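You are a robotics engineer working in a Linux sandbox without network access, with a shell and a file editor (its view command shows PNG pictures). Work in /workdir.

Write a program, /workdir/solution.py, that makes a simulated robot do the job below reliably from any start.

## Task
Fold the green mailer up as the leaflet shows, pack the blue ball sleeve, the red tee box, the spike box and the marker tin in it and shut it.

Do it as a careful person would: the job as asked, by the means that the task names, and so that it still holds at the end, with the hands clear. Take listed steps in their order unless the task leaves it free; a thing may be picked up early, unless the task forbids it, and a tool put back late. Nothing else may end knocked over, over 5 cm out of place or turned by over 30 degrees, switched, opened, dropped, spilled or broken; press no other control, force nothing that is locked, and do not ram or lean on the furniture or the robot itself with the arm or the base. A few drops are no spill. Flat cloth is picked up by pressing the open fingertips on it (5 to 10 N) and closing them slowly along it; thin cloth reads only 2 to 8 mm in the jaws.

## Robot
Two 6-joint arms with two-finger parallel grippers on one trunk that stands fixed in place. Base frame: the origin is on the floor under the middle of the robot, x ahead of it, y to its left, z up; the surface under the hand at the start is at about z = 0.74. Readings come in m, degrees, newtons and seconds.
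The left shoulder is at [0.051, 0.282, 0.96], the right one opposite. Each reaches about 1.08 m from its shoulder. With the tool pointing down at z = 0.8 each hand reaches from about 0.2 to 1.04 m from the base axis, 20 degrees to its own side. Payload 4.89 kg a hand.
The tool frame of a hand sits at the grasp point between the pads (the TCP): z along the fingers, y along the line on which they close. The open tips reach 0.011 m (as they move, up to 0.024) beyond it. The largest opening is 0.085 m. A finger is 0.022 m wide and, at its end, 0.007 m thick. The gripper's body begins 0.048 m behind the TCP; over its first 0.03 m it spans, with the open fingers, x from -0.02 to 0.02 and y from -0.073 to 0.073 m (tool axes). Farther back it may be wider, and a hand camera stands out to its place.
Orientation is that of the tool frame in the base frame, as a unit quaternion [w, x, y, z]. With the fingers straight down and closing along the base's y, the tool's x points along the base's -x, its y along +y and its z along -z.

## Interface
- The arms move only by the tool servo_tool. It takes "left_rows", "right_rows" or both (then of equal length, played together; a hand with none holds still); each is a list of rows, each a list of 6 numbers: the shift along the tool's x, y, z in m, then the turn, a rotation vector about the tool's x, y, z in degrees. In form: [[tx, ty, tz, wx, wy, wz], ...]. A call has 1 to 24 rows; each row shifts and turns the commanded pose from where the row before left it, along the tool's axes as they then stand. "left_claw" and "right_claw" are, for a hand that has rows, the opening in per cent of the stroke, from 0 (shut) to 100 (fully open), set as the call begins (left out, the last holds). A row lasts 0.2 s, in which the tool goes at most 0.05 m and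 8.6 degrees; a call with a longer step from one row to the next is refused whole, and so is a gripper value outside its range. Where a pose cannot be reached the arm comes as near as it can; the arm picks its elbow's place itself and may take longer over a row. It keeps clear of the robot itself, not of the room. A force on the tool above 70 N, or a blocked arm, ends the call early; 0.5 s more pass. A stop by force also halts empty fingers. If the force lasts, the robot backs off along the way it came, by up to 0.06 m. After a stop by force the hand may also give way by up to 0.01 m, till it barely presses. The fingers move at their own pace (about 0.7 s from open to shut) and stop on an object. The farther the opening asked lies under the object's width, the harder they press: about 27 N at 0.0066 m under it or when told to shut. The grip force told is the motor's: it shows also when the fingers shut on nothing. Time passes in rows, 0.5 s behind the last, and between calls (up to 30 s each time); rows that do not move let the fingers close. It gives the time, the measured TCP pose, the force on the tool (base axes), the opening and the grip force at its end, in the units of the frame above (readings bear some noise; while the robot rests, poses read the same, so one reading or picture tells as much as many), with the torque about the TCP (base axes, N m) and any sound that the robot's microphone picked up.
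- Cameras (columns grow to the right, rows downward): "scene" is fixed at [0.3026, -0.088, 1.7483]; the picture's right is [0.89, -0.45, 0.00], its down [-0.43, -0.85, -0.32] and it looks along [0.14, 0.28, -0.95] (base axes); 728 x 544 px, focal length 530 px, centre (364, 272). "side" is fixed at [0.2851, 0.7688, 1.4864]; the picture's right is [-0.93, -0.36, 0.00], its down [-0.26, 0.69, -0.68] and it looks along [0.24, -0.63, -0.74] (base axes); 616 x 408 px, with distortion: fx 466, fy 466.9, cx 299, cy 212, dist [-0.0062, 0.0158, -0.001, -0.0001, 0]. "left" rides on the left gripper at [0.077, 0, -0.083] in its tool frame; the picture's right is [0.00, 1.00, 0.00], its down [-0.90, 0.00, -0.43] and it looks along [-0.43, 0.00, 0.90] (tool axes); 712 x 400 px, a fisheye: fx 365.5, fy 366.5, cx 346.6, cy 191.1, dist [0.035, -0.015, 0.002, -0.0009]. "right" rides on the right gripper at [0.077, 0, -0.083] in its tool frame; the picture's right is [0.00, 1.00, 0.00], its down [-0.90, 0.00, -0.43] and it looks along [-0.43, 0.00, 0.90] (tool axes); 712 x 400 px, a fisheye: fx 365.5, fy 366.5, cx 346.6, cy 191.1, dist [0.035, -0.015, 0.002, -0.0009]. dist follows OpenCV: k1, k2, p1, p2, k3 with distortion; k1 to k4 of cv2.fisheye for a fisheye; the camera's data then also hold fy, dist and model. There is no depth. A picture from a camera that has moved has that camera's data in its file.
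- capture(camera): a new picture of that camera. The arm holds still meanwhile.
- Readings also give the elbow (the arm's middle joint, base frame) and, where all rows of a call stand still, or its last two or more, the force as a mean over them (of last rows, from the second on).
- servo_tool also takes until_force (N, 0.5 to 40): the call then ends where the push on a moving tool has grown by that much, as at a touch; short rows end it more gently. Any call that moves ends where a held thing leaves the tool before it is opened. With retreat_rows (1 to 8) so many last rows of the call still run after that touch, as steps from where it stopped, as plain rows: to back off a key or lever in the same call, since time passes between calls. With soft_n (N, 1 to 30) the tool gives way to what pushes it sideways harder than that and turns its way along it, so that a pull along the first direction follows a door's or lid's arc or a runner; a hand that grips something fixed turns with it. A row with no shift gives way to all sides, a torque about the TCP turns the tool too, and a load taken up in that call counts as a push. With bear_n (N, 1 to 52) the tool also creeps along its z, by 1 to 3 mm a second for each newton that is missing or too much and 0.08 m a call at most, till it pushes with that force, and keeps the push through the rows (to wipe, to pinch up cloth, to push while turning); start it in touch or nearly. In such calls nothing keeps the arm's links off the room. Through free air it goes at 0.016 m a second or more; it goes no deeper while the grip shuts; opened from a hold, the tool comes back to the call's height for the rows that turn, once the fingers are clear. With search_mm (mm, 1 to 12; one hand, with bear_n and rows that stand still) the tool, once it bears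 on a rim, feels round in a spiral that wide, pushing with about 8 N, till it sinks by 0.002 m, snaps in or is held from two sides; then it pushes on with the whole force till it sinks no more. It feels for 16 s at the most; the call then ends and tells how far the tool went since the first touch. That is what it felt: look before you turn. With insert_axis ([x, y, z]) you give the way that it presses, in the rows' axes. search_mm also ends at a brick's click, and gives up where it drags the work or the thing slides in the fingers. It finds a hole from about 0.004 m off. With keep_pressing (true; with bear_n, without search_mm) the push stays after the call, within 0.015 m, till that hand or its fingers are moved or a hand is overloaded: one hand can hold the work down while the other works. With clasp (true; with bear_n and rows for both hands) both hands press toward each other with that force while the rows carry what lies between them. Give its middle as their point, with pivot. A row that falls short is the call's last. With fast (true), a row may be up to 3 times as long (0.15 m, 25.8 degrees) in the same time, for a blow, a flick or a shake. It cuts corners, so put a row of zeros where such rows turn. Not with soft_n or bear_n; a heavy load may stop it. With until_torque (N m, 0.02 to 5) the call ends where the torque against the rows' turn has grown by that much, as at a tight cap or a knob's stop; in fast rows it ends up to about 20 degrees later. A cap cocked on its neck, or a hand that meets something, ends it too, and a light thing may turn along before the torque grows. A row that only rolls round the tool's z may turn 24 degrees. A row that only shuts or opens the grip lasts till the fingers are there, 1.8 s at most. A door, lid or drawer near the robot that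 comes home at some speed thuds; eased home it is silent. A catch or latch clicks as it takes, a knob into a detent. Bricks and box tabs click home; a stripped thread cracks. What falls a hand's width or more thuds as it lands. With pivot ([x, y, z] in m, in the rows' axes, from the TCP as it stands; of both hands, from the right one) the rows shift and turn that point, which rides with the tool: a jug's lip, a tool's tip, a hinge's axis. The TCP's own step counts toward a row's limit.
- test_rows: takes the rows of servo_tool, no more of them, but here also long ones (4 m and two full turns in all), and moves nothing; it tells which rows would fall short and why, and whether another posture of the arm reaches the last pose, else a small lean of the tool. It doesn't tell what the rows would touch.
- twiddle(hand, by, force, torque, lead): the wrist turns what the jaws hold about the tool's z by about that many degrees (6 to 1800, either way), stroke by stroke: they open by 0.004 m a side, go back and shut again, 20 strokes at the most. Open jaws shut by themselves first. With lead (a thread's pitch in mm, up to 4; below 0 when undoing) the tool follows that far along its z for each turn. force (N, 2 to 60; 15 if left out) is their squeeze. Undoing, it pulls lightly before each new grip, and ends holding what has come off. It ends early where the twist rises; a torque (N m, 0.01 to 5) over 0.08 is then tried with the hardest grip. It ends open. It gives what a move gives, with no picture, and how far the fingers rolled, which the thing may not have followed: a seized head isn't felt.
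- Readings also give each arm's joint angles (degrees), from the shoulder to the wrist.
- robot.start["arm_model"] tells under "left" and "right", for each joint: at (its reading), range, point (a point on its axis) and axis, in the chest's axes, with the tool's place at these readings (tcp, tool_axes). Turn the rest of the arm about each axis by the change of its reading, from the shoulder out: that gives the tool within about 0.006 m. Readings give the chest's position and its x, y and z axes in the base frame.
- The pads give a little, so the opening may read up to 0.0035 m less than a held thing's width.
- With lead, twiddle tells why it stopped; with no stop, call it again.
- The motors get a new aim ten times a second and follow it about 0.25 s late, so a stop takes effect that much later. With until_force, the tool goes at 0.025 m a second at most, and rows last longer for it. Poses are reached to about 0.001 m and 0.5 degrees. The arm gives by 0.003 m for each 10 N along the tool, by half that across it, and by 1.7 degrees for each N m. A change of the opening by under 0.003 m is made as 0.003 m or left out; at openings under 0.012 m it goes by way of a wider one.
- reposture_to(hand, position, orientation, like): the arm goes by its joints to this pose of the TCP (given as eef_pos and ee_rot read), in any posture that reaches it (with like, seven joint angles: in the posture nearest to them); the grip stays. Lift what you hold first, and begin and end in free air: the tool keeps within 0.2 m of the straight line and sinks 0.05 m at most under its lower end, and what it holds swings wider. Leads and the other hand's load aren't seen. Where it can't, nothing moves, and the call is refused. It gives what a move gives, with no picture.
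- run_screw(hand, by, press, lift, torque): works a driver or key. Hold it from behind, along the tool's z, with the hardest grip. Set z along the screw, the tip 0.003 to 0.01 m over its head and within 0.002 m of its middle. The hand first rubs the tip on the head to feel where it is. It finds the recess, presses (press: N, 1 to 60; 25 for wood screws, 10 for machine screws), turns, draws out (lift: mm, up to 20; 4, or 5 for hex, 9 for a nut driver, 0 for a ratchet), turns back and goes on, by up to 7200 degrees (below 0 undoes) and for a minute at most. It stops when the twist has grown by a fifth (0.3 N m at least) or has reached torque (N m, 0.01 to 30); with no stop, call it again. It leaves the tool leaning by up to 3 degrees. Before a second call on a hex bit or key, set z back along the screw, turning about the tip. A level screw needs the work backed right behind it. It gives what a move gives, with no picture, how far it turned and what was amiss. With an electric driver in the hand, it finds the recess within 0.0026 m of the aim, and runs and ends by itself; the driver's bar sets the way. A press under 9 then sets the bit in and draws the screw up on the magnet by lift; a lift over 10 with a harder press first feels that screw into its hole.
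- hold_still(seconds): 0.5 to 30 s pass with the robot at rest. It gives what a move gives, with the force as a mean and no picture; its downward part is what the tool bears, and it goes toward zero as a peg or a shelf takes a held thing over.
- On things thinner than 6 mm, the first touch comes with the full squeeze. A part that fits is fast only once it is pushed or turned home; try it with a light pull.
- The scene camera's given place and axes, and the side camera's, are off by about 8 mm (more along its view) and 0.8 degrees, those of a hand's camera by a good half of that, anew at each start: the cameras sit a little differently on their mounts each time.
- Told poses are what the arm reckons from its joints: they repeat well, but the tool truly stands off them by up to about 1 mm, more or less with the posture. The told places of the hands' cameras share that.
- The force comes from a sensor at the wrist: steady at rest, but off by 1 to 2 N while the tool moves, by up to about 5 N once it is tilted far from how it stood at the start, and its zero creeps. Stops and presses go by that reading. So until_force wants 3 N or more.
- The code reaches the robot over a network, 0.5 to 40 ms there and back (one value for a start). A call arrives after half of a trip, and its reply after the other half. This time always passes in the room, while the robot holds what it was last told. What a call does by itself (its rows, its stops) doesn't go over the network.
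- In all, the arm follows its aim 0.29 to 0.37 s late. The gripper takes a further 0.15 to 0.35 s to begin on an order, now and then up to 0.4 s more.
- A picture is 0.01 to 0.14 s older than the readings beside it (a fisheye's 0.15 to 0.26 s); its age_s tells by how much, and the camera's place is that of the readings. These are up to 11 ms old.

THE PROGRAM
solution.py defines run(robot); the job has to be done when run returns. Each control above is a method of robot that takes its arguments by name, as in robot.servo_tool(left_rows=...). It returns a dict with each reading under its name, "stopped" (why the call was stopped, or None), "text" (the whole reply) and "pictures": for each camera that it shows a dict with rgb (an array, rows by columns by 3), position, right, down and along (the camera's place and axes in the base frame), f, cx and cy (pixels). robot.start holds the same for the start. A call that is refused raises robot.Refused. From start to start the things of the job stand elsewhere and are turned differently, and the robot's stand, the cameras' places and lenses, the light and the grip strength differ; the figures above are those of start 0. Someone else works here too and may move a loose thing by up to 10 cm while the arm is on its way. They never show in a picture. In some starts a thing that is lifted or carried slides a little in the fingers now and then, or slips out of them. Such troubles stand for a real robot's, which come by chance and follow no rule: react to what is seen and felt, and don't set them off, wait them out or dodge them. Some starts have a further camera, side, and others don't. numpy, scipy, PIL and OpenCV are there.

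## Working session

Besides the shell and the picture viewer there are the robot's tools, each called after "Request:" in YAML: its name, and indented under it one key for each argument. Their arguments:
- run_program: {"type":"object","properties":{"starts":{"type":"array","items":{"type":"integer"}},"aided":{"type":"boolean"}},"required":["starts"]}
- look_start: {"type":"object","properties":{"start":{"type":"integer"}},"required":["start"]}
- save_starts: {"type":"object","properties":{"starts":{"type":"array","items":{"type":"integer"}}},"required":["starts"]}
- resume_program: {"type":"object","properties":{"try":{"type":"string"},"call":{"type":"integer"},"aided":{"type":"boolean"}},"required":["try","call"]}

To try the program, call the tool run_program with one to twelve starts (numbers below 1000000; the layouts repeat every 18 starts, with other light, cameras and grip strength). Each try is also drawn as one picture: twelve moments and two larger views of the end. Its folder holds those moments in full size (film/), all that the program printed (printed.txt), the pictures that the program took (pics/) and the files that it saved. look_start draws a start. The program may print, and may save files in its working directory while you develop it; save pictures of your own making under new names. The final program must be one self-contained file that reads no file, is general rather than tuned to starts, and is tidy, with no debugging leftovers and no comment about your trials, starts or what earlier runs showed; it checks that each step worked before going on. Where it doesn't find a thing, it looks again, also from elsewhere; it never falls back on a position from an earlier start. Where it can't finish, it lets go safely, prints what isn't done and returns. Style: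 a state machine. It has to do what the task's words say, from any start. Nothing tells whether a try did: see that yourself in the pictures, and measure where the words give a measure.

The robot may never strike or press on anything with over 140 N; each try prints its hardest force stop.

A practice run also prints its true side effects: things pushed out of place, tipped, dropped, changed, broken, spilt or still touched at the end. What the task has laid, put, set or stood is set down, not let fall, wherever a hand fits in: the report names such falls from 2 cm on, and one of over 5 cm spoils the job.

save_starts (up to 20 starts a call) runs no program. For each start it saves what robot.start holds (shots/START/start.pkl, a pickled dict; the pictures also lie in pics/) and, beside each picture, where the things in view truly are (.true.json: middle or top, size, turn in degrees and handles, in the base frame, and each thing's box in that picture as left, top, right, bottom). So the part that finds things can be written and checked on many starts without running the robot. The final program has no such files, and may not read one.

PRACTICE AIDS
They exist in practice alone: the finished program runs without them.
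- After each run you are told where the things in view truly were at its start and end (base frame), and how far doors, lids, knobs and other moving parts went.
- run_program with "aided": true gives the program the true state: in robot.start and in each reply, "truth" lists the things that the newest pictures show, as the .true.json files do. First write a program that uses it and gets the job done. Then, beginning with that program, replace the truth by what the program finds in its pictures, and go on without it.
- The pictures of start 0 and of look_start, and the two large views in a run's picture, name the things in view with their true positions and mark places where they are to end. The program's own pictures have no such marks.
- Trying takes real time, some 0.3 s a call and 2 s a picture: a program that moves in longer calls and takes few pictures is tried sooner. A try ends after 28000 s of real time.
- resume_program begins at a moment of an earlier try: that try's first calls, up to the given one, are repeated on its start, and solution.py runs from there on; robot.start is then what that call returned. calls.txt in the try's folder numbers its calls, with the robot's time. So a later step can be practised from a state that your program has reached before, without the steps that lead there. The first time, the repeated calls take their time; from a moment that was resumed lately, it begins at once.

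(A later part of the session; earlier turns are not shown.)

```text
truly, at the end (base frame, m): green mailer middle [0.495, 0.328, 0.741], turned -84.0 degrees; blue ball sleeve middle [0.526, 0.33, 0.766], turned -84.0 degrees; green mailer inside top [0.499, 0.328, 0.743], turned -84.0 degrees; red tee box middle [0.478, 0.362, 0.78], turned -86.0 degrees; spike box middle [0.471, 0.37, 0.756], turned -84.0 degrees; marker tin middle [0.476, 0.3, 0.753], turned -58.0 degrees; green mailer left wall top middle [0.485, 0.425, 0.808], turned to 92.6 degrees (shut 90.0, open 0.0); green mailer right wall top middle [0.504, 0.231, 0.809], turned to 86.0 degrees (shut 90.0, open 0.0); green mailer left outer wall middle [0.485, 0.428, 0.775], turned to 89.6 degrees (shut 90.0, open 0.0); green mailer right outer wall middle [0.505, 0.227, 0.775], turned to 89.6 degrees (shut 90.0, open 0.0); green mailer left lid wing middle [0.488, 0.416, 0.781], turned to 92.3 degrees (shut 90.0, open 0.0); green mailer left front ear middle [0.454, 0.422, 0.774], turned to 89.5 degrees (shut 90.0, open 0.0); green mailer right front ear middle [0.473, 0.228, 0.774], turned to 89.5 degrees (shut 90.0, open 0.0); green mailer right lid wing middle [0.505, 0.24, 0.781], turned to 91.7 degrees (shut 90.0, open 0.0); green mailer left inner wall middle [0.486, 0.421, 0.775], turned to 86.8 degrees (shut 90.0, open 0.0); green mailer right inner wall middle [0.504, 0.234, 0.776], turned to 93.4 degrees (shut 90.0, open 0.0)
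truly, parts that move: green mailer lid turns from 90 (shut) to 0 (open) degrees: -0 at the start, -46.7 to 91.4 on the way, 91.4 at the end; green mailer back wall turns from 90 (shut) to 0 (open) degrees: -0 at the start, -0 to 148.2 on the way, 91 at the end; green mailer tuck flap turns from 90 (shut) to 0 (open) degrees: -0 at the start, -38.8 to 122 on the way, 88.2 at the end; green mailer right lid wing turns from 90 (shut) to 0 (open) degrees: 0 at the start, 0 to 154.8 on the way, 91.7 at the end; green mailer left lid wing turns from 90 (shut) to 0 (open) degrees: 0 at the start, 0 to 155.6 on the way, 92.3 at the end; green mailer right back ear turns from 90 (shut) to 0 (open) degrees: 0 at the start, -27.8 to 153 on the way, 89.5 at the end; green mailer left back ear turns from 90 (shut) to 0 (open) degrees: 0 at the start, -12.6 to 153 on the way, 89.5 at the end; green mailer right outer wall turns from 90 (shut) to 0 (open) degrees: -0 at the start, -0.4 to 90.4 on the way, 89.6 at the end
The mailer is folded, packed and shut.

start 242: the program ran to its end; ended at 782 s after 493 calls; force stops 0; side effects: none; picture: runs/081_start242/film.png
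truly, at the start (base frame, m): green mailer middle [0.457, 0.269, 0.741], turned -91.0 degrees; blue ball sleeve middle [0.569, -0.134, 0.772], turned -97.0 degrees; green mailer inside top [0.461, 0.269, 0.743], turned -91.0 degrees; red tee box middle [0.491, -0.124, 0.76], turned -97.0 degrees; spike box middle [0.421, -0.07, 0.762], turned -97.0 degrees; marker tin middle [0.409, -0.16, 0.759], turned -97.0 degrees; prize goods board middle [0.491, -0.124, 0.744], turned -97.0 degrees; green mailer left back ear middle [0.547, 0.39, 0.741], turned to 0.0 degrees (shut 90.0, open 0.0); green mailer back wall middle [0.547, 0.268, 0.741], turned to -0.0 degrees (shut 90.0, open 0.0); green mailer left outer wall middle [0.459, 0.404, 0.741], turned to -0.0 degrees (shut 90.0, open 0.0); green mailer left lid wing middle [0.637, 0.381, 0.741], turned to 0.0 degrees (shut 90.0, open 0.0); green mailer left wall top middle [0.459, 0.441, 0.741], turned to 0.0 degrees (shut 90.0, open 0.0); green mailer lid middle [0.635, 0.266, 0.741], turned to -0.0 degrees (shut 90.0, open 0.0); green mailer left inner wall middle [0.46, 0.477, 0.741], turned to 0.0 degrees (shut 90.0, open 0.0); green mailer left front ear middle [0.37, 0.393, 0.741], turned to -0.0 degrees (shut 90.0, open 0.0); green mailer front wall middle [0.367, 0.271, 0.741], turned to 0.0 degrees (shut 90.0, open 0.0)
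truly, at the end (base frame, m): green mailer middle [0.495, 0.286, 0.741], turned -98.0 degrees; blue ball sleeve middle [0.525, 0.28, 0.766], turned -98.0 degrees; green mailer inside top [0.499, 0.285, 0.743], turned -98.0 degrees; red tee box middle [0.485, 0.322, 0.78], turned -98.0 degrees; spike box middle [0.483, 0.332, 0.756], turned -97.0 degrees; marker tin middle [0.471, 0.263, 0.753], turned -97.0 degrees; green mailer left wall top middle [0.508, 0.382, 0.808], turned to 92.6 degrees (shut 90.0, open 0.0); green mailer right wall top middle [0.482, 0.189, 0.809], turned to 87.7 degrees (shut 90.0, open 0.0); green mailer left outer wall middle [0.508, 0.386, 0.775], turned to 89.6 degrees (shut 90.0, open 0.0); green mailer right outer wall middle [0.481, 0.185, 0.775], turned to 89.6 degrees (shut 90.0, open 0.0); green mailer left lid wing middle [0.508, 0.373, 0.781], turned to 92.6 degrees (shut 90.0, open 0.0); green mailer left front ear middle [0.477, 0.387, 0.774], turned to 89.5 degrees (shut 90.0, open 0.0); green mailer right lid wing middle [0.484, 0.198, 0.781], turned to 92.9 degrees (shut 90.0, open 0.0); green mailer right front ear middle [0.45, 0.193, 0.774], turned to 89.5 degrees (shut 90.0, open 0.0); green mailer right inner wall middle [0.482, 0.193, 0.776], turned to 91.7 degrees (shut 90.0, open 0.0); green mailer left inner wall middle [0.507, 0.379, 0.775], turned to 86.8 degrees (shut 90.0, open 0.0)
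truly, parts that move: green mailer left back ear turns from 90 (shut) to 0 (open) degrees: 0 at the start, -12.8 to 152.6 on the way, 89.5 at the end; green mailer back wall turns from 90 (shut) to 0 (open) degrees: -0 at the start, -0 to 148.2 on the way, 91 at the end; green mailer left outer wall turns from 90 (shut) to 0 (open) degrees: -0 at the start, -0.4 to 90.3 on the way, 89.6 at the end; green mailer left lid wing turns from 90 (shut) to 0 (open) degrees: 0 at the start, 0 to 156.1 on the way, 92.6 at the end; green mailer left wall top turns from 90 (shut) to 0 (open) degrees: 0 at the start, -0.6 to 94.8 on the way, 92.6 at the end; green mailer lid turns from 90 (shut) to 0 (open) degrees: -0 at the start, -48.5 to 91.4 on the way, 91.4 at the end; green mailer left inner wall turns from 90 (shut) to 0 (open) degrees: 0 at the start, 0 to 110.9 on the way, 86.8 at the end; green mailer left front ear turns from 90 (shut) to 0 (open) degrees: -0 at the start, -27.8 to 157 on the way, 89.5 at the end
The mailer is folded, packed and shut.

start 245: the program ran to its end; ended at 766 s after 492 calls; force stops 0; side effects: none; picture: runs/081_start245/film.png
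truly, at the start (base frame, m): green mailer middle [0.376, 0.224, 0.741], turned -86.0 degrees; blue ball sleeve middle [0.504, -0.124, 0.772], turned -83.0 degrees; green mailer inside top [0.38, 0.224, 0.743], turned -86.0 degrees; red tee box middle [0.427, -0.133, 0.76], turned -83.0 degrees; spike box middle [0.345, -0.098, 0.762], turned -83.0 degrees; marker tin middle [0.356, -0.188, 0.759], turned -83.0 degrees; prize goods board middle [0.427, -0.133, 0.744], turned -83.0 degrees; green mailer left lid wing middle [0.547, 0.349, 0.741], turned to 0.0 degrees (shut 90.0, open 0.0); green mailer lid middle [0.554, 0.235, 0.741], turned to -0.0 degrees (shut 90.0, open 0.0); green mailer left back ear middle [0.456, 0.352, 0.741], turned to 0.0 degrees (shut 90.0, open 0.0); green mailer back wall middle [0.466, 0.229, 0.741], turned to -0.0 degrees (shut 90.0, open 0.0); green mailer tuck flap middle [0.638, 0.24, 0.741], turned to -0.0 degrees (shut 90.0, open 0.0); green mailer left outer wall middle [0.367, 0.358, 0.741], turned to -0.0 degrees (shut 90.0, open 0.0); green mailer left wall top middle [0.365, 0.395, 0.741], turned to 0.0 degrees (shut 90.0, open 0.0); green mailer right lid wing middle [0.561, 0.121, 0.741], turned to 0.0 degrees (shut 90.0, open 0.0); green mailer right back ear middle [0.472, 0.107, 0.741], turned to 0.0 degrees (shut 90.0, open 0.0)
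truly, at the end (base frame, m): green mailer middle [0.504, 0.269, 0.741], turned -99.0 degrees; blue ball sleeve middle [0.535, 0.265, 0.766], turned -99.0 degrees; green mailer inside top [0.508, 0.268, 0.743], turned -99.0 degrees; red tee box middle [0.496, 0.306, 0.78], turned -99.0 degrees; spike box middle [0.494, 0.316, 0.756], turned -98.0 degrees; marker tin middle [0.481, 0.246, 0.753], turned -83.0 degrees; green mailer right wall top middle [0.489, 0.172, 0.809], turned to 88.4 degrees (shut 90.0, open 0.0); green mailer left wall top middle [0.519, 0.365, 0.808], turned to 91.1 degrees (shut 90.0, open 0.0); green mailer right outer wall middle [0.488, 0.169, 0.775], turned to 89.6 degrees (shut 90.0, open 0.0); green mailer left outer wall middle [0.52, 0.369, 0.775], turned to 89.6 degrees (shut 90.0, open 0.0); green mailer right front ear middle [0.458, 0.177, 0.774], turned to 89.5 degrees (shut 90.0, open 0.0); green mailer right lid wing middle [0.492, 0.181, 0.781], turned to 92.4 degrees (shut 90.0, open 0.0); green mailer left lid wing middle [0.519, 0.356, 0.781], turned to 92.4 degrees (shut 90.0, open 0.0); green mailer left front ear middle [0.488, 0.37, 0.774], turned to 89.5 degrees (shut 90.0, open 0.0); green mailer right inner wall middle [0.489, 0.176, 0.776], turned to 91.0 degrees (shut 90.0, open 0.0); green mailer left inner wall middle [0.519, 0.362, 0.775], turned to 88.3 degrees (shut 90.0, open 0.0)
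truly, parts that move: green mailer left lid wing turns from 90 (shut) to 0 (open) degrees: 0 at the start, 0 to 155.7 on the way, 92.4 at the end; green mailer lid turns from 90 (shut) to 0 (open) degrees: -0 at the start, -46.6 to 91.4 on the way, 91.4 at the end; green mailer left back ear turns from 90 (shut) to 0 (open) degrees: 0 at the start, -13.8 to 154.3 on the way, 89.5 at the end; green mailer back wall turns from 90 (shut) to 0 (open) degrees: -0 at the start, -0 to 148.9 on the way, 91 at the end; green mailer tuck flap turns from 90 (shut) to 0 (open) degrees: -0 at the start, -38.3 to 124.2 on the way, 88.2 at the end; green mailer left outer wall turns from 90 (shut) to 0 (open) degrees: -0 at the start, -0.7 to 90.1 on the way, 89.6 at the end; green mailer left wall top turns from 90 (shut) to 0 (open) degrees: 0 at the start, -0.6 to 96.6 on the way, 91.1 at the end; green mailer right lid wing turns from 90 (shut) to 0 (open) degrees: 0 at the start, 0 to 156.2 on the way, 92.4 at the end
The mailer is folded, packed and shut.

start 249: the program ran to its end; ended at 774 s after 473 calls; force stops 0; side effects: none; picture: runs/081_start249/film.png
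truly, at the start (base frame, m): green mailer middle [0.433, 0.178, 0.741], turned -137.0 degrees; blue ball sleeve middle [0.485, -0.169, 0.772], turned -98.0 degrees; green mailer inside top [0.435, 0.175, 0.743], turned -137.0 degrees; red tee box middle [0.408, -0.158, 0.76], turned -98.0 degrees; spike box middle [0.338, -0.102, 0.762], turned -98.0 degrees; marker tin middle [0.325, -0.192, 0.759], turned -98.0 degrees; green mailer left back ear middle [0.583, 0.197, 0.741], turned to 0.0 degrees (shut 90.0, open 0.0); green mailer left wall top middle [0.558, 0.295, 0.741], turned to 0.0 degrees (shut 90.0, open 0.0); green mailer left inner wall middle [0.584, 0.32, 0.741], turned to 0.0 degrees (shut 90.0, open 0.0); green mailer left lid wing middle [0.638, 0.126, 0.741], turned to 0.0 degrees (shut 90.0, open 0.0); green mailer left outer wall middle [0.531, 0.27, 0.741], turned to -0.0 degrees (shut 90.0, open 0.0); mailer leaflet middle [0.863, 0.232, 0.873], turned -95.0 degrees; green mailer back wall middle [0.494, 0.112, 0.741], turned to -0.0 degrees (shut 90.0, open 0.0); green mailer left front ear middle [0.461, 0.326, 0.741], turned to -0.0 degrees (shut 90.0, open 0.0); green mailer lid middle [0.555, 0.048, 0.741], turned to -0.0 degrees (shut 90.0, open 0.0); green mailer tuck flap middle [0.613, -0.014, 0.741], turned to -0.0 degrees (shut 90.0, open 0.0)
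truly, at the end (base frame, m): green mailer middle [0.467, 0.236, 0.741], turned -105.0 degrees; blue ball sleeve middle [0.497, 0.228, 0.766], turned -105.0 degrees; green mailer inside top [0.471, 0.235, 0.743], turned -105.0 degrees; red tee box middle [0.463, 0.273, 0.78], turned -104.0 degrees; spike box middle [0.46, 0.282, 0.756], turned -104.0 degrees; marker tin middle [0.44, 0.215, 0.753], turned -96.0 degrees; green mailer left wall top middle [0.492, 0.331, 0.809], turned to 89.4 degrees (shut 90.0, open 0.0); green mailer right wall top middle [0.442, 0.142, 0.809], turned to 83.6 degrees (shut 90.0, open 0.0); green mailer left outer wall middle [0.493, 0.334, 0.775], turned to 89.6 degrees (shut 90.0, open 0.0); green mailer right outer wall middle [0.441, 0.138, 0.775], turned to 89.6 degrees (shut 90.0, open 0.0); green mailer left lid wing middle [0.491, 0.321, 0.781], turned to 92.9 degrees (shut 90.0, open 0.0); green mailer left front ear middle [0.461, 0.339, 0.774], turned to 89.5 degrees (shut 90.0, open 0.0); green mailer left inner wall middle [0.491, 0.327, 0.776], turned to 90.0 degrees (shut 90.0, open 0.0); green mailer right front ear middle [0.411, 0.15, 0.774], turned to 89.5 degrees (shut 90.0, open 0.0); green mailer right lid wing middle [0.446, 0.15, 0.781], turned to 91.1 degrees (shut 90.0, open 0.0); green mailer right inner wall middle [0.443, 0.145, 0.776], turned to 95.8 degrees (shut 90.0, open 0.0)
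truly, parts that move: green mailer left back ear turns from 90 (shut) to 0 (open) degrees: 0 at the start, -14.1 to 153 on the way, 89.5 at the end; green mailer left wall top turns from 90 (shut) to 0 (open) degrees: 0 at the start, -0.5 to 95.9 on the way, 89.4 at the end; green mailer left inner wall turns from 90 (shut) to 0 (open) degrees: 0 at the start, 0 to 110.4 on the way, 90 at the end; green mailer left lid wing turns from 90 (shut) to 0 (open) degrees: 0 at the start, 0 to 156.4 on the way, 92.9 at the end; green mailer left outer wall turns from 90 (shut) to 0 (open) degrees: -0 at the start, -0.6 to 90 on the way, 89.6 at the end; green mailer back wall turns from 90 (shut) to 0 (open) degrees: -0 at the start, -0 to 149 on the way, 91 at the end; green mailer left front ear turns from 90 (shut) to 0 (open) degrees: -0 at the start, -31.5 to 162.9 on the way, 89.5 at the end; green mailer lid turns from 90 (shut) to 0 (open) degrees: -0 at the start, -47.8 to 91.4 on the way, 91.4 at the end
The mailer is folded, packed and shut.

start 243: the program ran to its end; ended at 897 s after 571 calls; force stops 0; side effects: none; picture: runs/081_start243/film.png
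truly, at the start (base frame, m): green mailer middle [0.772, 0.101, 0.741], turned -166.0 degrees; blue ball sleeve middle [0.442, -0.01, 0.772], turned 36.0 degrees; green mailer inside top [0.773, 0.097, 0.743], turned -166.0 degrees; red tee box middle [0.488, -0.073, 0.76], turned 36.0 degrees; spike box middle [0.498, -0.161, 0.762], turned 36.0 degrees; marker tin middle [0.571, -0.107, 0.759], turned 36.0 degrees; green mailer right front ear middle [0.631, 0.156, 0.741], turned to -0.0 degrees (shut 90.0, open 0.0); green mailer right inner wall middle [0.571, 0.049, 0.741], turned to 0.0 degrees (shut 90.0, open 0.0); prize goods board middle [0.488, -0.073, 0.744], turned 36.0 degrees; green mailer right wall top middle [0.606, 0.058, 0.741], turned to 0.0 degrees (shut 90.0, open 0.0); green mailer right outer wall middle [0.641, 0.067, 0.741], turned to -0.0 degrees (shut 90.0, open 0.0); green mailer front wall middle [0.749, 0.188, 0.741], turned to 0.0 degrees (shut 90.0, open 0.0); green mailer right lid wing middle [0.706, -0.101, 0.741], turned to 0.0 degrees (shut 90.0, open 0.0); green mailer right back ear middle [0.675, -0.016, 0.741], turned to 0.0 degrees (shut 90.0, open 0.0)
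truly, at the end (base frame, m): green mailer middle [0.663, 0.054, 0.741], turned -92.0 degrees; blue ball sleeve middle [0.694, 0.052, 0.766], turned 88.0 degrees; green mailer inside top [0.667, 0.054, 0.743], turned -92.0 degrees; red tee box middle [0.652, 0.087, 0.78], turned 88.0 degrees; spike box middle [0.648, 0.099, 0.756], turned -91.0 degrees; marker tin middle [0.639, 0.028, 0.753], turned 36.0 degrees; green mailer left wall top middle [0.666, 0.151, 0.809], turned to 87.2 degrees (shut 90.0, open 0.0); green mailer right wall top middle [0.659, -0.044, 0.809], turned to 84.8 degrees (shut 90.0, open 0.0); green mailer left outer wall middle [0.666, 0.155, 0.775], turned to 89.6 degrees (shut 90.0, open 0.0); green mailer right outer wall middle [0.659, -0.047, 0.775], turned to 89.6 degrees (shut 90.0, open 0.0); green mailer left lid wing middle [0.667, 0.142, 0.781], turned to 93.2 degrees (shut 90.0, open 0.0); green mailer left front ear middle [0.635, 0.152, 0.774], turned to 89.5 degrees (shut 90.0, open 0.0); green mailer left inner wall middle [0.666, 0.148, 0.776], turned to 92.1 degrees (shut 90.0, open 0.0); green mailer right front ear middle [0.628, -0.043, 0.774], turned to 89.5 degrees (shut 90.0, open 0.0); green mailer right lid wing middle [0.661, -0.035, 0.781], turned to 91.5 degrees (shut 90.0, open 0.0); green mailer right inner wall middle [0.659, -0.04, 0.776], turned to 94.5 degrees (shut 90.0, open 0.0)
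truly, parts that move: green mailer right front ear turns from 90 (shut) to 0 (open) degrees: -0 at the start, -26.1 to 160.2 on the way, 89.5 at the end; green mailer right inner wall turns from 90 (shut) to 0 (open) degrees: 0 at the start, 0 to 109.2 on the way, 94.5 at the end; green mailer right wall top turns from 90 (shut) to 0 (open) degrees: 0 at the start, -0.5 to 93.6 on the way, 84.8 at the end; green mailer right outer wall turns from 90 (shut) to 0 (open) degrees: -0 at the start, -0 to 90.4 on the way, 89.6 at the end; green mailer front wall turns from 90 (shut) to 0 (open) degrees: 0 at the start, 0 to 147.4 on the way, 89.4 at the end; green mailer right lid wing turns from 90 (shut) to 0 (open) degrees: 0 at the start, -0.1 to 154.4 on the way, 91.5 at the end; green mailer right back ear turns from 90 (shut) to 0 (open) degrees: 0 at the start, -12.5 to 154.8 on the way, 89.5 at the end; green mailer lid turns from 90 (shut) to 0 (open) degrees: -0 at the start, -46.6 to 91.4 on the way, 91.4 at the end
latch the left wall: the tabs of the left wall do not click home
The mailer is folded, packed and shut.

start 250: the program ran to its end; ended at 876 s after 539 calls; force stops 0; side effects: none; picture: runs/081_start250/film.png
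truly, at the start (base frame, m): green mailer middle [0.356, 0.176, 0.741], turned -124.0 degrees; blue ball sleeve middle [0.525, -0.218, 0.772], turned -90.0 degrees; green mailer inside top [0.36, 0.174, 0.743], turned -124.0 degrees; red tee box middle [0.447, -0.218, 0.76], turned -90.0 degrees; spike box middle [0.37, -0.174, 0.762], turned -90.0 degrees; marker tin middle [0.371, -0.265, 0.759], turned -90.0 degrees; mailer leaflet middle [0.822, 0.179, 0.873], turned -97.0 degrees; green mailer left lid wing middle [0.568, 0.171, 0.741], turned to 0.0 degrees (shut 90.0, open 0.0); green mailer left back ear middle [0.498, 0.228, 0.741], turned to 0.0 degrees (shut 90.0, open 0.0); green mailer tuck flap middle [0.574, 0.029, 0.741], turned to -0.0 degrees (shut 90.0, open 0.0); green mailer lid middle [0.504, 0.076, 0.741], turned to -0.0 degrees (shut 90.0, open 0.0); green mailer back wall middle [0.431, 0.126, 0.741], turned to -0.0 degrees (shut 90.0, open 0.0); green mailer left wall top middle [0.452, 0.318, 0.741], turned to 0.0 degrees (shut 90.0, open 0.0); green mailer left outer wall middle [0.432, 0.288, 0.741], turned to -0.0 degrees (shut 90.0, open 0.0); green mailer left inner wall middle [0.473, 0.348, 0.741], turned to 0.0 degrees (shut 90.0, open 0.0); prize goods board middle [0.447, -0.218, 0.744], turned -90.0 degrees
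truly, at the end (base frame, m): green mailer middle [0.437, 0.16, 0.741], turned -115.0 degrees; blue ball sleeve middle [0.525, -0.218, 0.772], turned -90.0 degrees; green mailer inside top [0.441, 0.159, 0.743], turned -115.0 degrees; red tee box middle [0.447, -0.218, 0.76], turned -90.0 degrees; spike box middle [0.37, -0.174, 0.762], turned -90.0 degrees; marker tin middle [0.371, -0.265, 0.759], turned -90.0 degrees; green mailer left lid wing middle [0.538, 0.239, 0.863], turned to 0.0 degrees (shut 90.0, open 0.0); green mailer right lid wing middle [0.44, 0.032, 0.863], turned to 0.1 degrees (shut 90.0, open 0.0); green mailer right wall top middle [0.395, 0.072, 0.809], turned to 80.9 degrees (shut 90.0, open 0.0); green mailer left inner wall middle [0.526, 0.348, 0.742], turned to 0.2 degrees (shut 90.0, open 0.0); green mailer right outer wall middle [0.393, 0.069, 0.775], turned to 89.6 degrees (shut 90.0, open 0.0); green mailer left wall top middle [0.511, 0.315, 0.742], turned to -0.4 degrees (shut 90.0, open 0.0); green mailer left front ear middle [0.449, 0.26, 0.774], turned to 96.2 degrees (shut 90.0, open 0.0); green mailer right front ear middle [0.366, 0.086, 0.774], turned to 89.5 degrees (shut 90.0, open 0.0); green mailer right inner wall middle [0.397, 0.076, 0.777], turned to 98.4 degrees (shut 90.0, open 0.0); green mailer left back ear middle [0.508, 0.234, 0.774], turned to 90.3 degrees (shut 90.0, open 0.0)
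truly, parts that move: green mailer left lid wing turns from 90 (shut) to 0 (open) degrees: 0 at the start, 0 to 0.1 on the way, 0 at the end; green mailer left back ear turns from 90 (shut) to 0 (open) degrees: 0 at the start, -17.3 to 153.8 on the way, 90.3 at the end; green mailer tuck flap turns from 90 (shut) to 0 (open) degrees: -0 at the start, -38.5 to 2.8 on the way, 2 at the end; green mailer lid turns from 90 (shut) to 0 (open) degrees: -0 at the start, -28.6 to 11 on the way, 0.6 at the end; green mailer back wall turns from 90 (shut) to 0 (open) degrees: -0 at the start, -0 to 150.5 on the way, 89.1 at the end; green mailer left wall top turns from 90 (shut) to 0 (open) degrees: 0 at the start, -0.5 to 1.1 on the way, -0.4 at the end; green mailer left outer wall turns from 90 (shut) to 0 (open) degrees: -0 at the start, -0.4 to 1.5 on the way, 0.1 at the end; green mailer left inner wall turns from 90 (shut) to 0 (open) degrees: 0 at the start, 0 to 0.9 on the way, 0.2 at the end
crease the back: the mailer has been moved
latch the right wall: the tabs of the right wall do not click home
latch the right wall: the tabs of the right wall do not click home
latch the right wall: the tabs of the right wall do not click home
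latch the right wall: the tabs of the right wall do not click home
latch the right wall: the tabs of the right wall do not click home
latch the right wall: the tabs of the right wall do not click home
Not done: crease the right wall; latch the right wall; lift the left wall; crease the left wall; latch the left wall; open the lid; ball sleeve; push the sleeve back; spike box; push the spike box aside; marker tin; tee box; push the tee box back; fold the right wing; fold the left wing; shut the lid; seat the lid

start 247: the program ran to its end; ended at 767 s after 491 calls; force stops 0; side effects: none; picture: runs/081_start247/film.png
truly, at the start (base frame, m): green mailer middle [0.419, 0.223, 0.741], turned -110.0 degrees; blue ball sleeve middle [0.458, -0.159, 0.772], turned -93.0 degrees; green mailer inside top [0.423, 0.222, 0.743], turned -110.0 degrees; red tee box middle [0.38, -0.155, 0.76], turned -93.0 degrees; spike box middle [0.306, -0.106, 0.762], turned -93.0 degrees; marker tin middle [0.3, -0.197, 0.759], turned -93.0 degrees; green mailer left lid wing middle [0.625, 0.271, 0.741], turned to 0.0 degrees (shut 90.0, open 0.0); green mailer lid middle [0.587, 0.163, 0.741], turned to -0.0 degrees (shut 90.0, open 0.0); green mailer left back ear middle [0.544, 0.309, 0.741], turned to 0.0 degrees (shut 90.0, open 0.0); green mailer back wall middle [0.504, 0.193, 0.741], turned to -0.0 degrees (shut 90.0, open 0.0); green mailer tuck flap middle [0.667, 0.135, 0.741], turned to -0.0 degrees (shut 90.0, open 0.0); mailer leaflet middle [0.846, 0.133, 0.873], turned -87.0 degrees; green mailer left outer wall middle [0.464, 0.35, 0.741], turned to -0.0 degrees (shut 90.0, open 0.0); green mailer left wall top middle [0.476, 0.385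, 0.741], turned to 0.0 degrees (shut 90.0, open 0.0); green mailer right lid wing middle [0.549, 0.056, 0.741], turned to 0.0 degrees (shut 90.0, open 0.0); green mailer left inner wall middle [0.488, 0.419, 0.741], turned to 0.0 degrees (shut 90.0, open 0.0)
truly, at the end (base frame, m): green mailer middle [0.458, 0.243, 0.741], turned -105.0 degrees; blue ball sleeve middle [0.487, 0.233, 0.766], turned -105.0 degrees; green mailer inside top [0.462, 0.242, 0.743], turned -105.0 degrees; red tee box middle [0.455, 0.279, 0.78], turned -105.0 degrees; spike box middle [0.452, 0.291, 0.756], turned -105.0 degrees; marker tin middle [0.431, 0.223, 0.753], turned -94.0 degrees; green mailer right wall top middle [0.432, 0.149, 0.809], turned to 85.8 degrees (shut 90.0, open 0.0); green mailer left wall top middle [0.484, 0.337, 0.808], turned to 92.8 degrees (shut 90.0, open 0.0); green mailer right outer wall middle [0.431, 0.146, 0.775], turned to 89.6 degrees (shut 90.0, open 0.0); green mailer left outer wall middle [0.484, 0.34, 0.775], turned to 89.6 degrees (shut 90.0, open 0.0); green mailer right front ear middle [0.401, 0.157, 0.774], turned to 89.5 degrees (shut 90.0, open 0.0); green mailer right lid wing middle [0.436, 0.158, 0.781], turned to 93.0 degrees (shut 90.0, open 0.0); green mailer left lid wing middle [0.483, 0.328, 0.781], turned to 92.7 degrees (shut 90.0, open 0.0); green mailer left front ear middle [0.453, 0.345, 0.774], turned to 89.5 degrees (shut 90.0, open 0.0); green mailer right inner wall middle [0.433, 0.152, 0.776], turned to 93.6 degrees (shut 90.0, open 0.0); green mailer left inner wall middle [0.483, 0.334, 0.775], turned to 86.6 degrees (shut 90.0, open 0.0)
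truly, parts that move: green mailer left lid wing turns from 90 (shut) to 0 (open) degrees: 0 at the start, 0 to 156.3 on the way, 92.7 at the end; green mailer lid turns from 90 (shut) to 0 (open) degrees: -0 at the start, -47.8 to 91.4 on the way, 91.4 at the end; green mailer left back ear turns from 90 (shut) to 0 (open) degrees: 0 at the start, -14.5 to 152.5 on the way, 89.5 at the end; green mailer back wall turns from 90 (shut) to 0 (open) degrees: -0 at the start, -0 to 149.2 on the way, 91 at the end; green mailer tuck flap turns from 90 (shut) to 0 (open) degrees: -0 at the start, -38.8 to 120.5 on the way, 88.2 at the end; green mailer left outer wall turns from 90 (shut) to 0 (open) degrees: -0 at the start, -0.3 to 90.4 on the way, 89.6 at the end; green mailer left wall top turns from 90 (shut) to 0 (open) degrees: 0 at the start, -0.5 to 97.4 on the way, 92.8 at the end; green mailer right lid wing turns from 90 (shut) to 0 (open) degrees: 0 at the start, -0.1 to 156.8 on the way, 93 at the end
The mailer is folded, packed and shut.
```

```bash
cd /workdir; md5sum solution.py dev/final_081.py; ls runs/081_start250/pics | grep scene.png | tr '\n' ' '; echo; awk '{print $1,$2,$4}' runs/081_start250/calls.txt | sed -n '265,420p' | awk '{printf "%s:%s%s ",$1,$2,($3=="servo_tool"?"":substr($3,1,1))}'
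```

```text
57ce4bf1e5ee5bddaac4691d83db8c39  solution.py
57ce4bf1e5ee5bddaac4691d83db8c39  dev/final_081.py
000_scene.png 003_scene.png 008_scene.png 013_scene.png 019_scene.png 035_scene.png 051_scene.png 057_scene.png 073_scene.png 084_scene.png 118_scene.png 130_scene.png 154_scene.png 160_scene.png 171_scene.png 187_scene.png 198_scene.png 216_scene.png 227_scene.png 239_scene.png 248_scene.png 267_scene.png 282_scene.png 317_scene.png 334_scene.png 367_scene.png 387_scene.png 420_scene.png 437_scene.png 470_scene.png 489_scene.png 522_scene.png 538_scene.png 571_scene.png 579_scene.png 
265:412.2 266:413.6 267:415.5 268:418.1 269:420.2 270:421.8 271:423.2 272:425.9 273:426.7 274:428.1 275:429.4 276:432.4 277:433.2 278:434.8 279:436.3 280:438.1 281:438.9 282:439.8 283:440.8h 284:440.8c 285:440.9c 286:440.9c 287:449.9 288:451.1 289:452.5 290:453.6 291:456.2 292:459.4 293:463.6 294:465.5 295:469.5 296:472.0h 297:474.0 298:475.0 299:476.1h 300:476.1c 301:476.1c 302:476.2c 303:481.9 304:484.4 305:486.0 306:487.1 307:488.8 308:490.2 309:491.6 310:493.1 311:494.3 312:495.7 313:497.6 314:499.4 315:500.8 316:502.6 317:505.3 318:507.3 319:509.0 320:510.4 321:511.2 322:513.5 323:514.7 324:517.7 325:518.6 326:520.2 327:522.5 328:524.3 329:525.1 330:526.0 331:527.0h 332:527.0c 333:527.1c 334:527.1c 335:535.6 336:536.8 337:538.2 338:539.2 339:542.0 340:545.2 341:549.5 342:551.3 343:555.3 344:556.1 345:557.0 346:557.8 347:560.3h 348:562.2 349:563.2 350:564.2h 351:564.2c 352:564.3c 353:564.3c 354:570.0 355:572.5 356:574.1 357:575.1 358:576.8 359:578.2 360:579.6 361:581.0 362:582.2 363:583.7 364:585.9 365:587.8 366:589.2 367:591.0 368:593.5 369:595.5 370:596.5 371:598.0 372:598.8 373:600.2 374:601.5 375:604.5 376:605.3 377:606.9 378:609.2 379:611.2 380:612.0 381:612.8 382:613.9h 383:613.9c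 384:613.9c 385:614.0c 386:623.1 387:624.3 388:625.7 389:626.8 390:629.4 391:632.8 392:637.0 393:638.8 394:642.9 395:645.4h 396:647.2 397:648.4 398:649.4h 399:649.4c 400:649.5c 401:649.5c 402:655.3 403:657.7 404:659.4 405:660.4 406:661.4 407:662.8 408:664.3 409:665.7 410:666.9 411:668.4 412:670.4 413:672.2 414:673.6 415:675.3 416:677.5 417:679.6 418:680.6 419:682.0 420:682.8 
```

View /workdir/runs/081_start250/film.png

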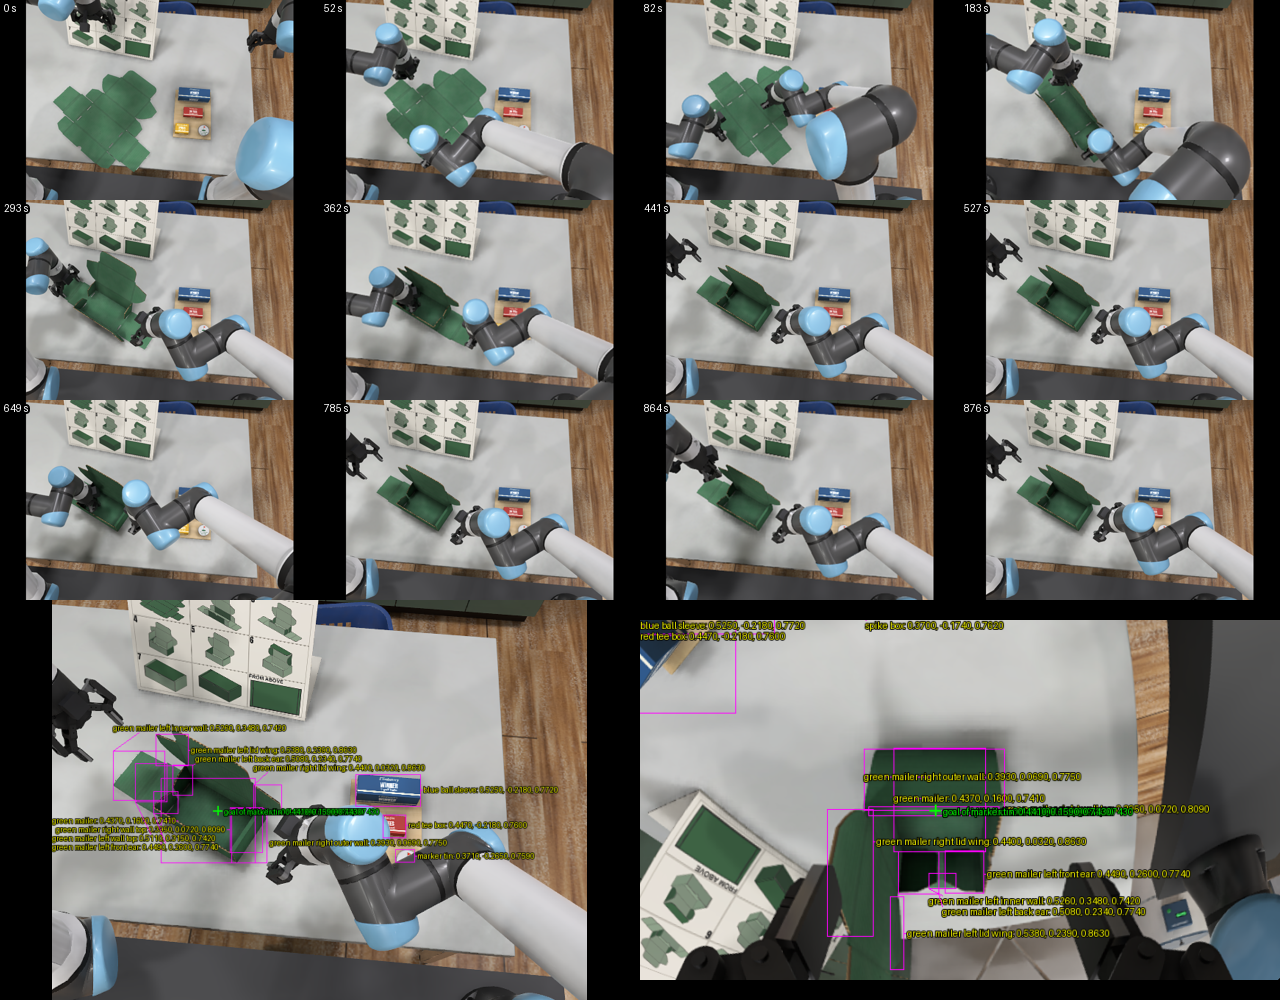

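```bash
cd /workdir; md5sum solution.py dev/final_081.py; cat runs/081_start250/printed.txt | head -40; ls runs/081_start250 | head -30
```

```text
57ce4bf1e5ee5bddaac4691d83db8c39  solution.py
57ce4bf1e5ee5bddaac4691d83db8c39  dev/final_081.py
crease the back: the mailer has been moved
latch the right wall: the tabs of the right wall do not click home
latch the right wall: the tabs of the right wall do not click home
latch the right wall: the tabs of the right wall do not click home
latch the right wall: the tabs of the right wall do not click home
latch the right wall: the tabs of the right wall do not click home
latch the right wall: the tabs of the right wall do not click home
Not done: crease the right wall; latch the right wall; lift the left wall; crease the left wall; latch the left wall; open the lid; ball sleeve; push the sleeve back; spike box; push the spike box aside; marker tin; tee box; push the tee box back; fold the right wing; fold the left wing; shut the lid; seat the lid
calls.txt
film
film.png
pics
printed.txt
solution.py
```

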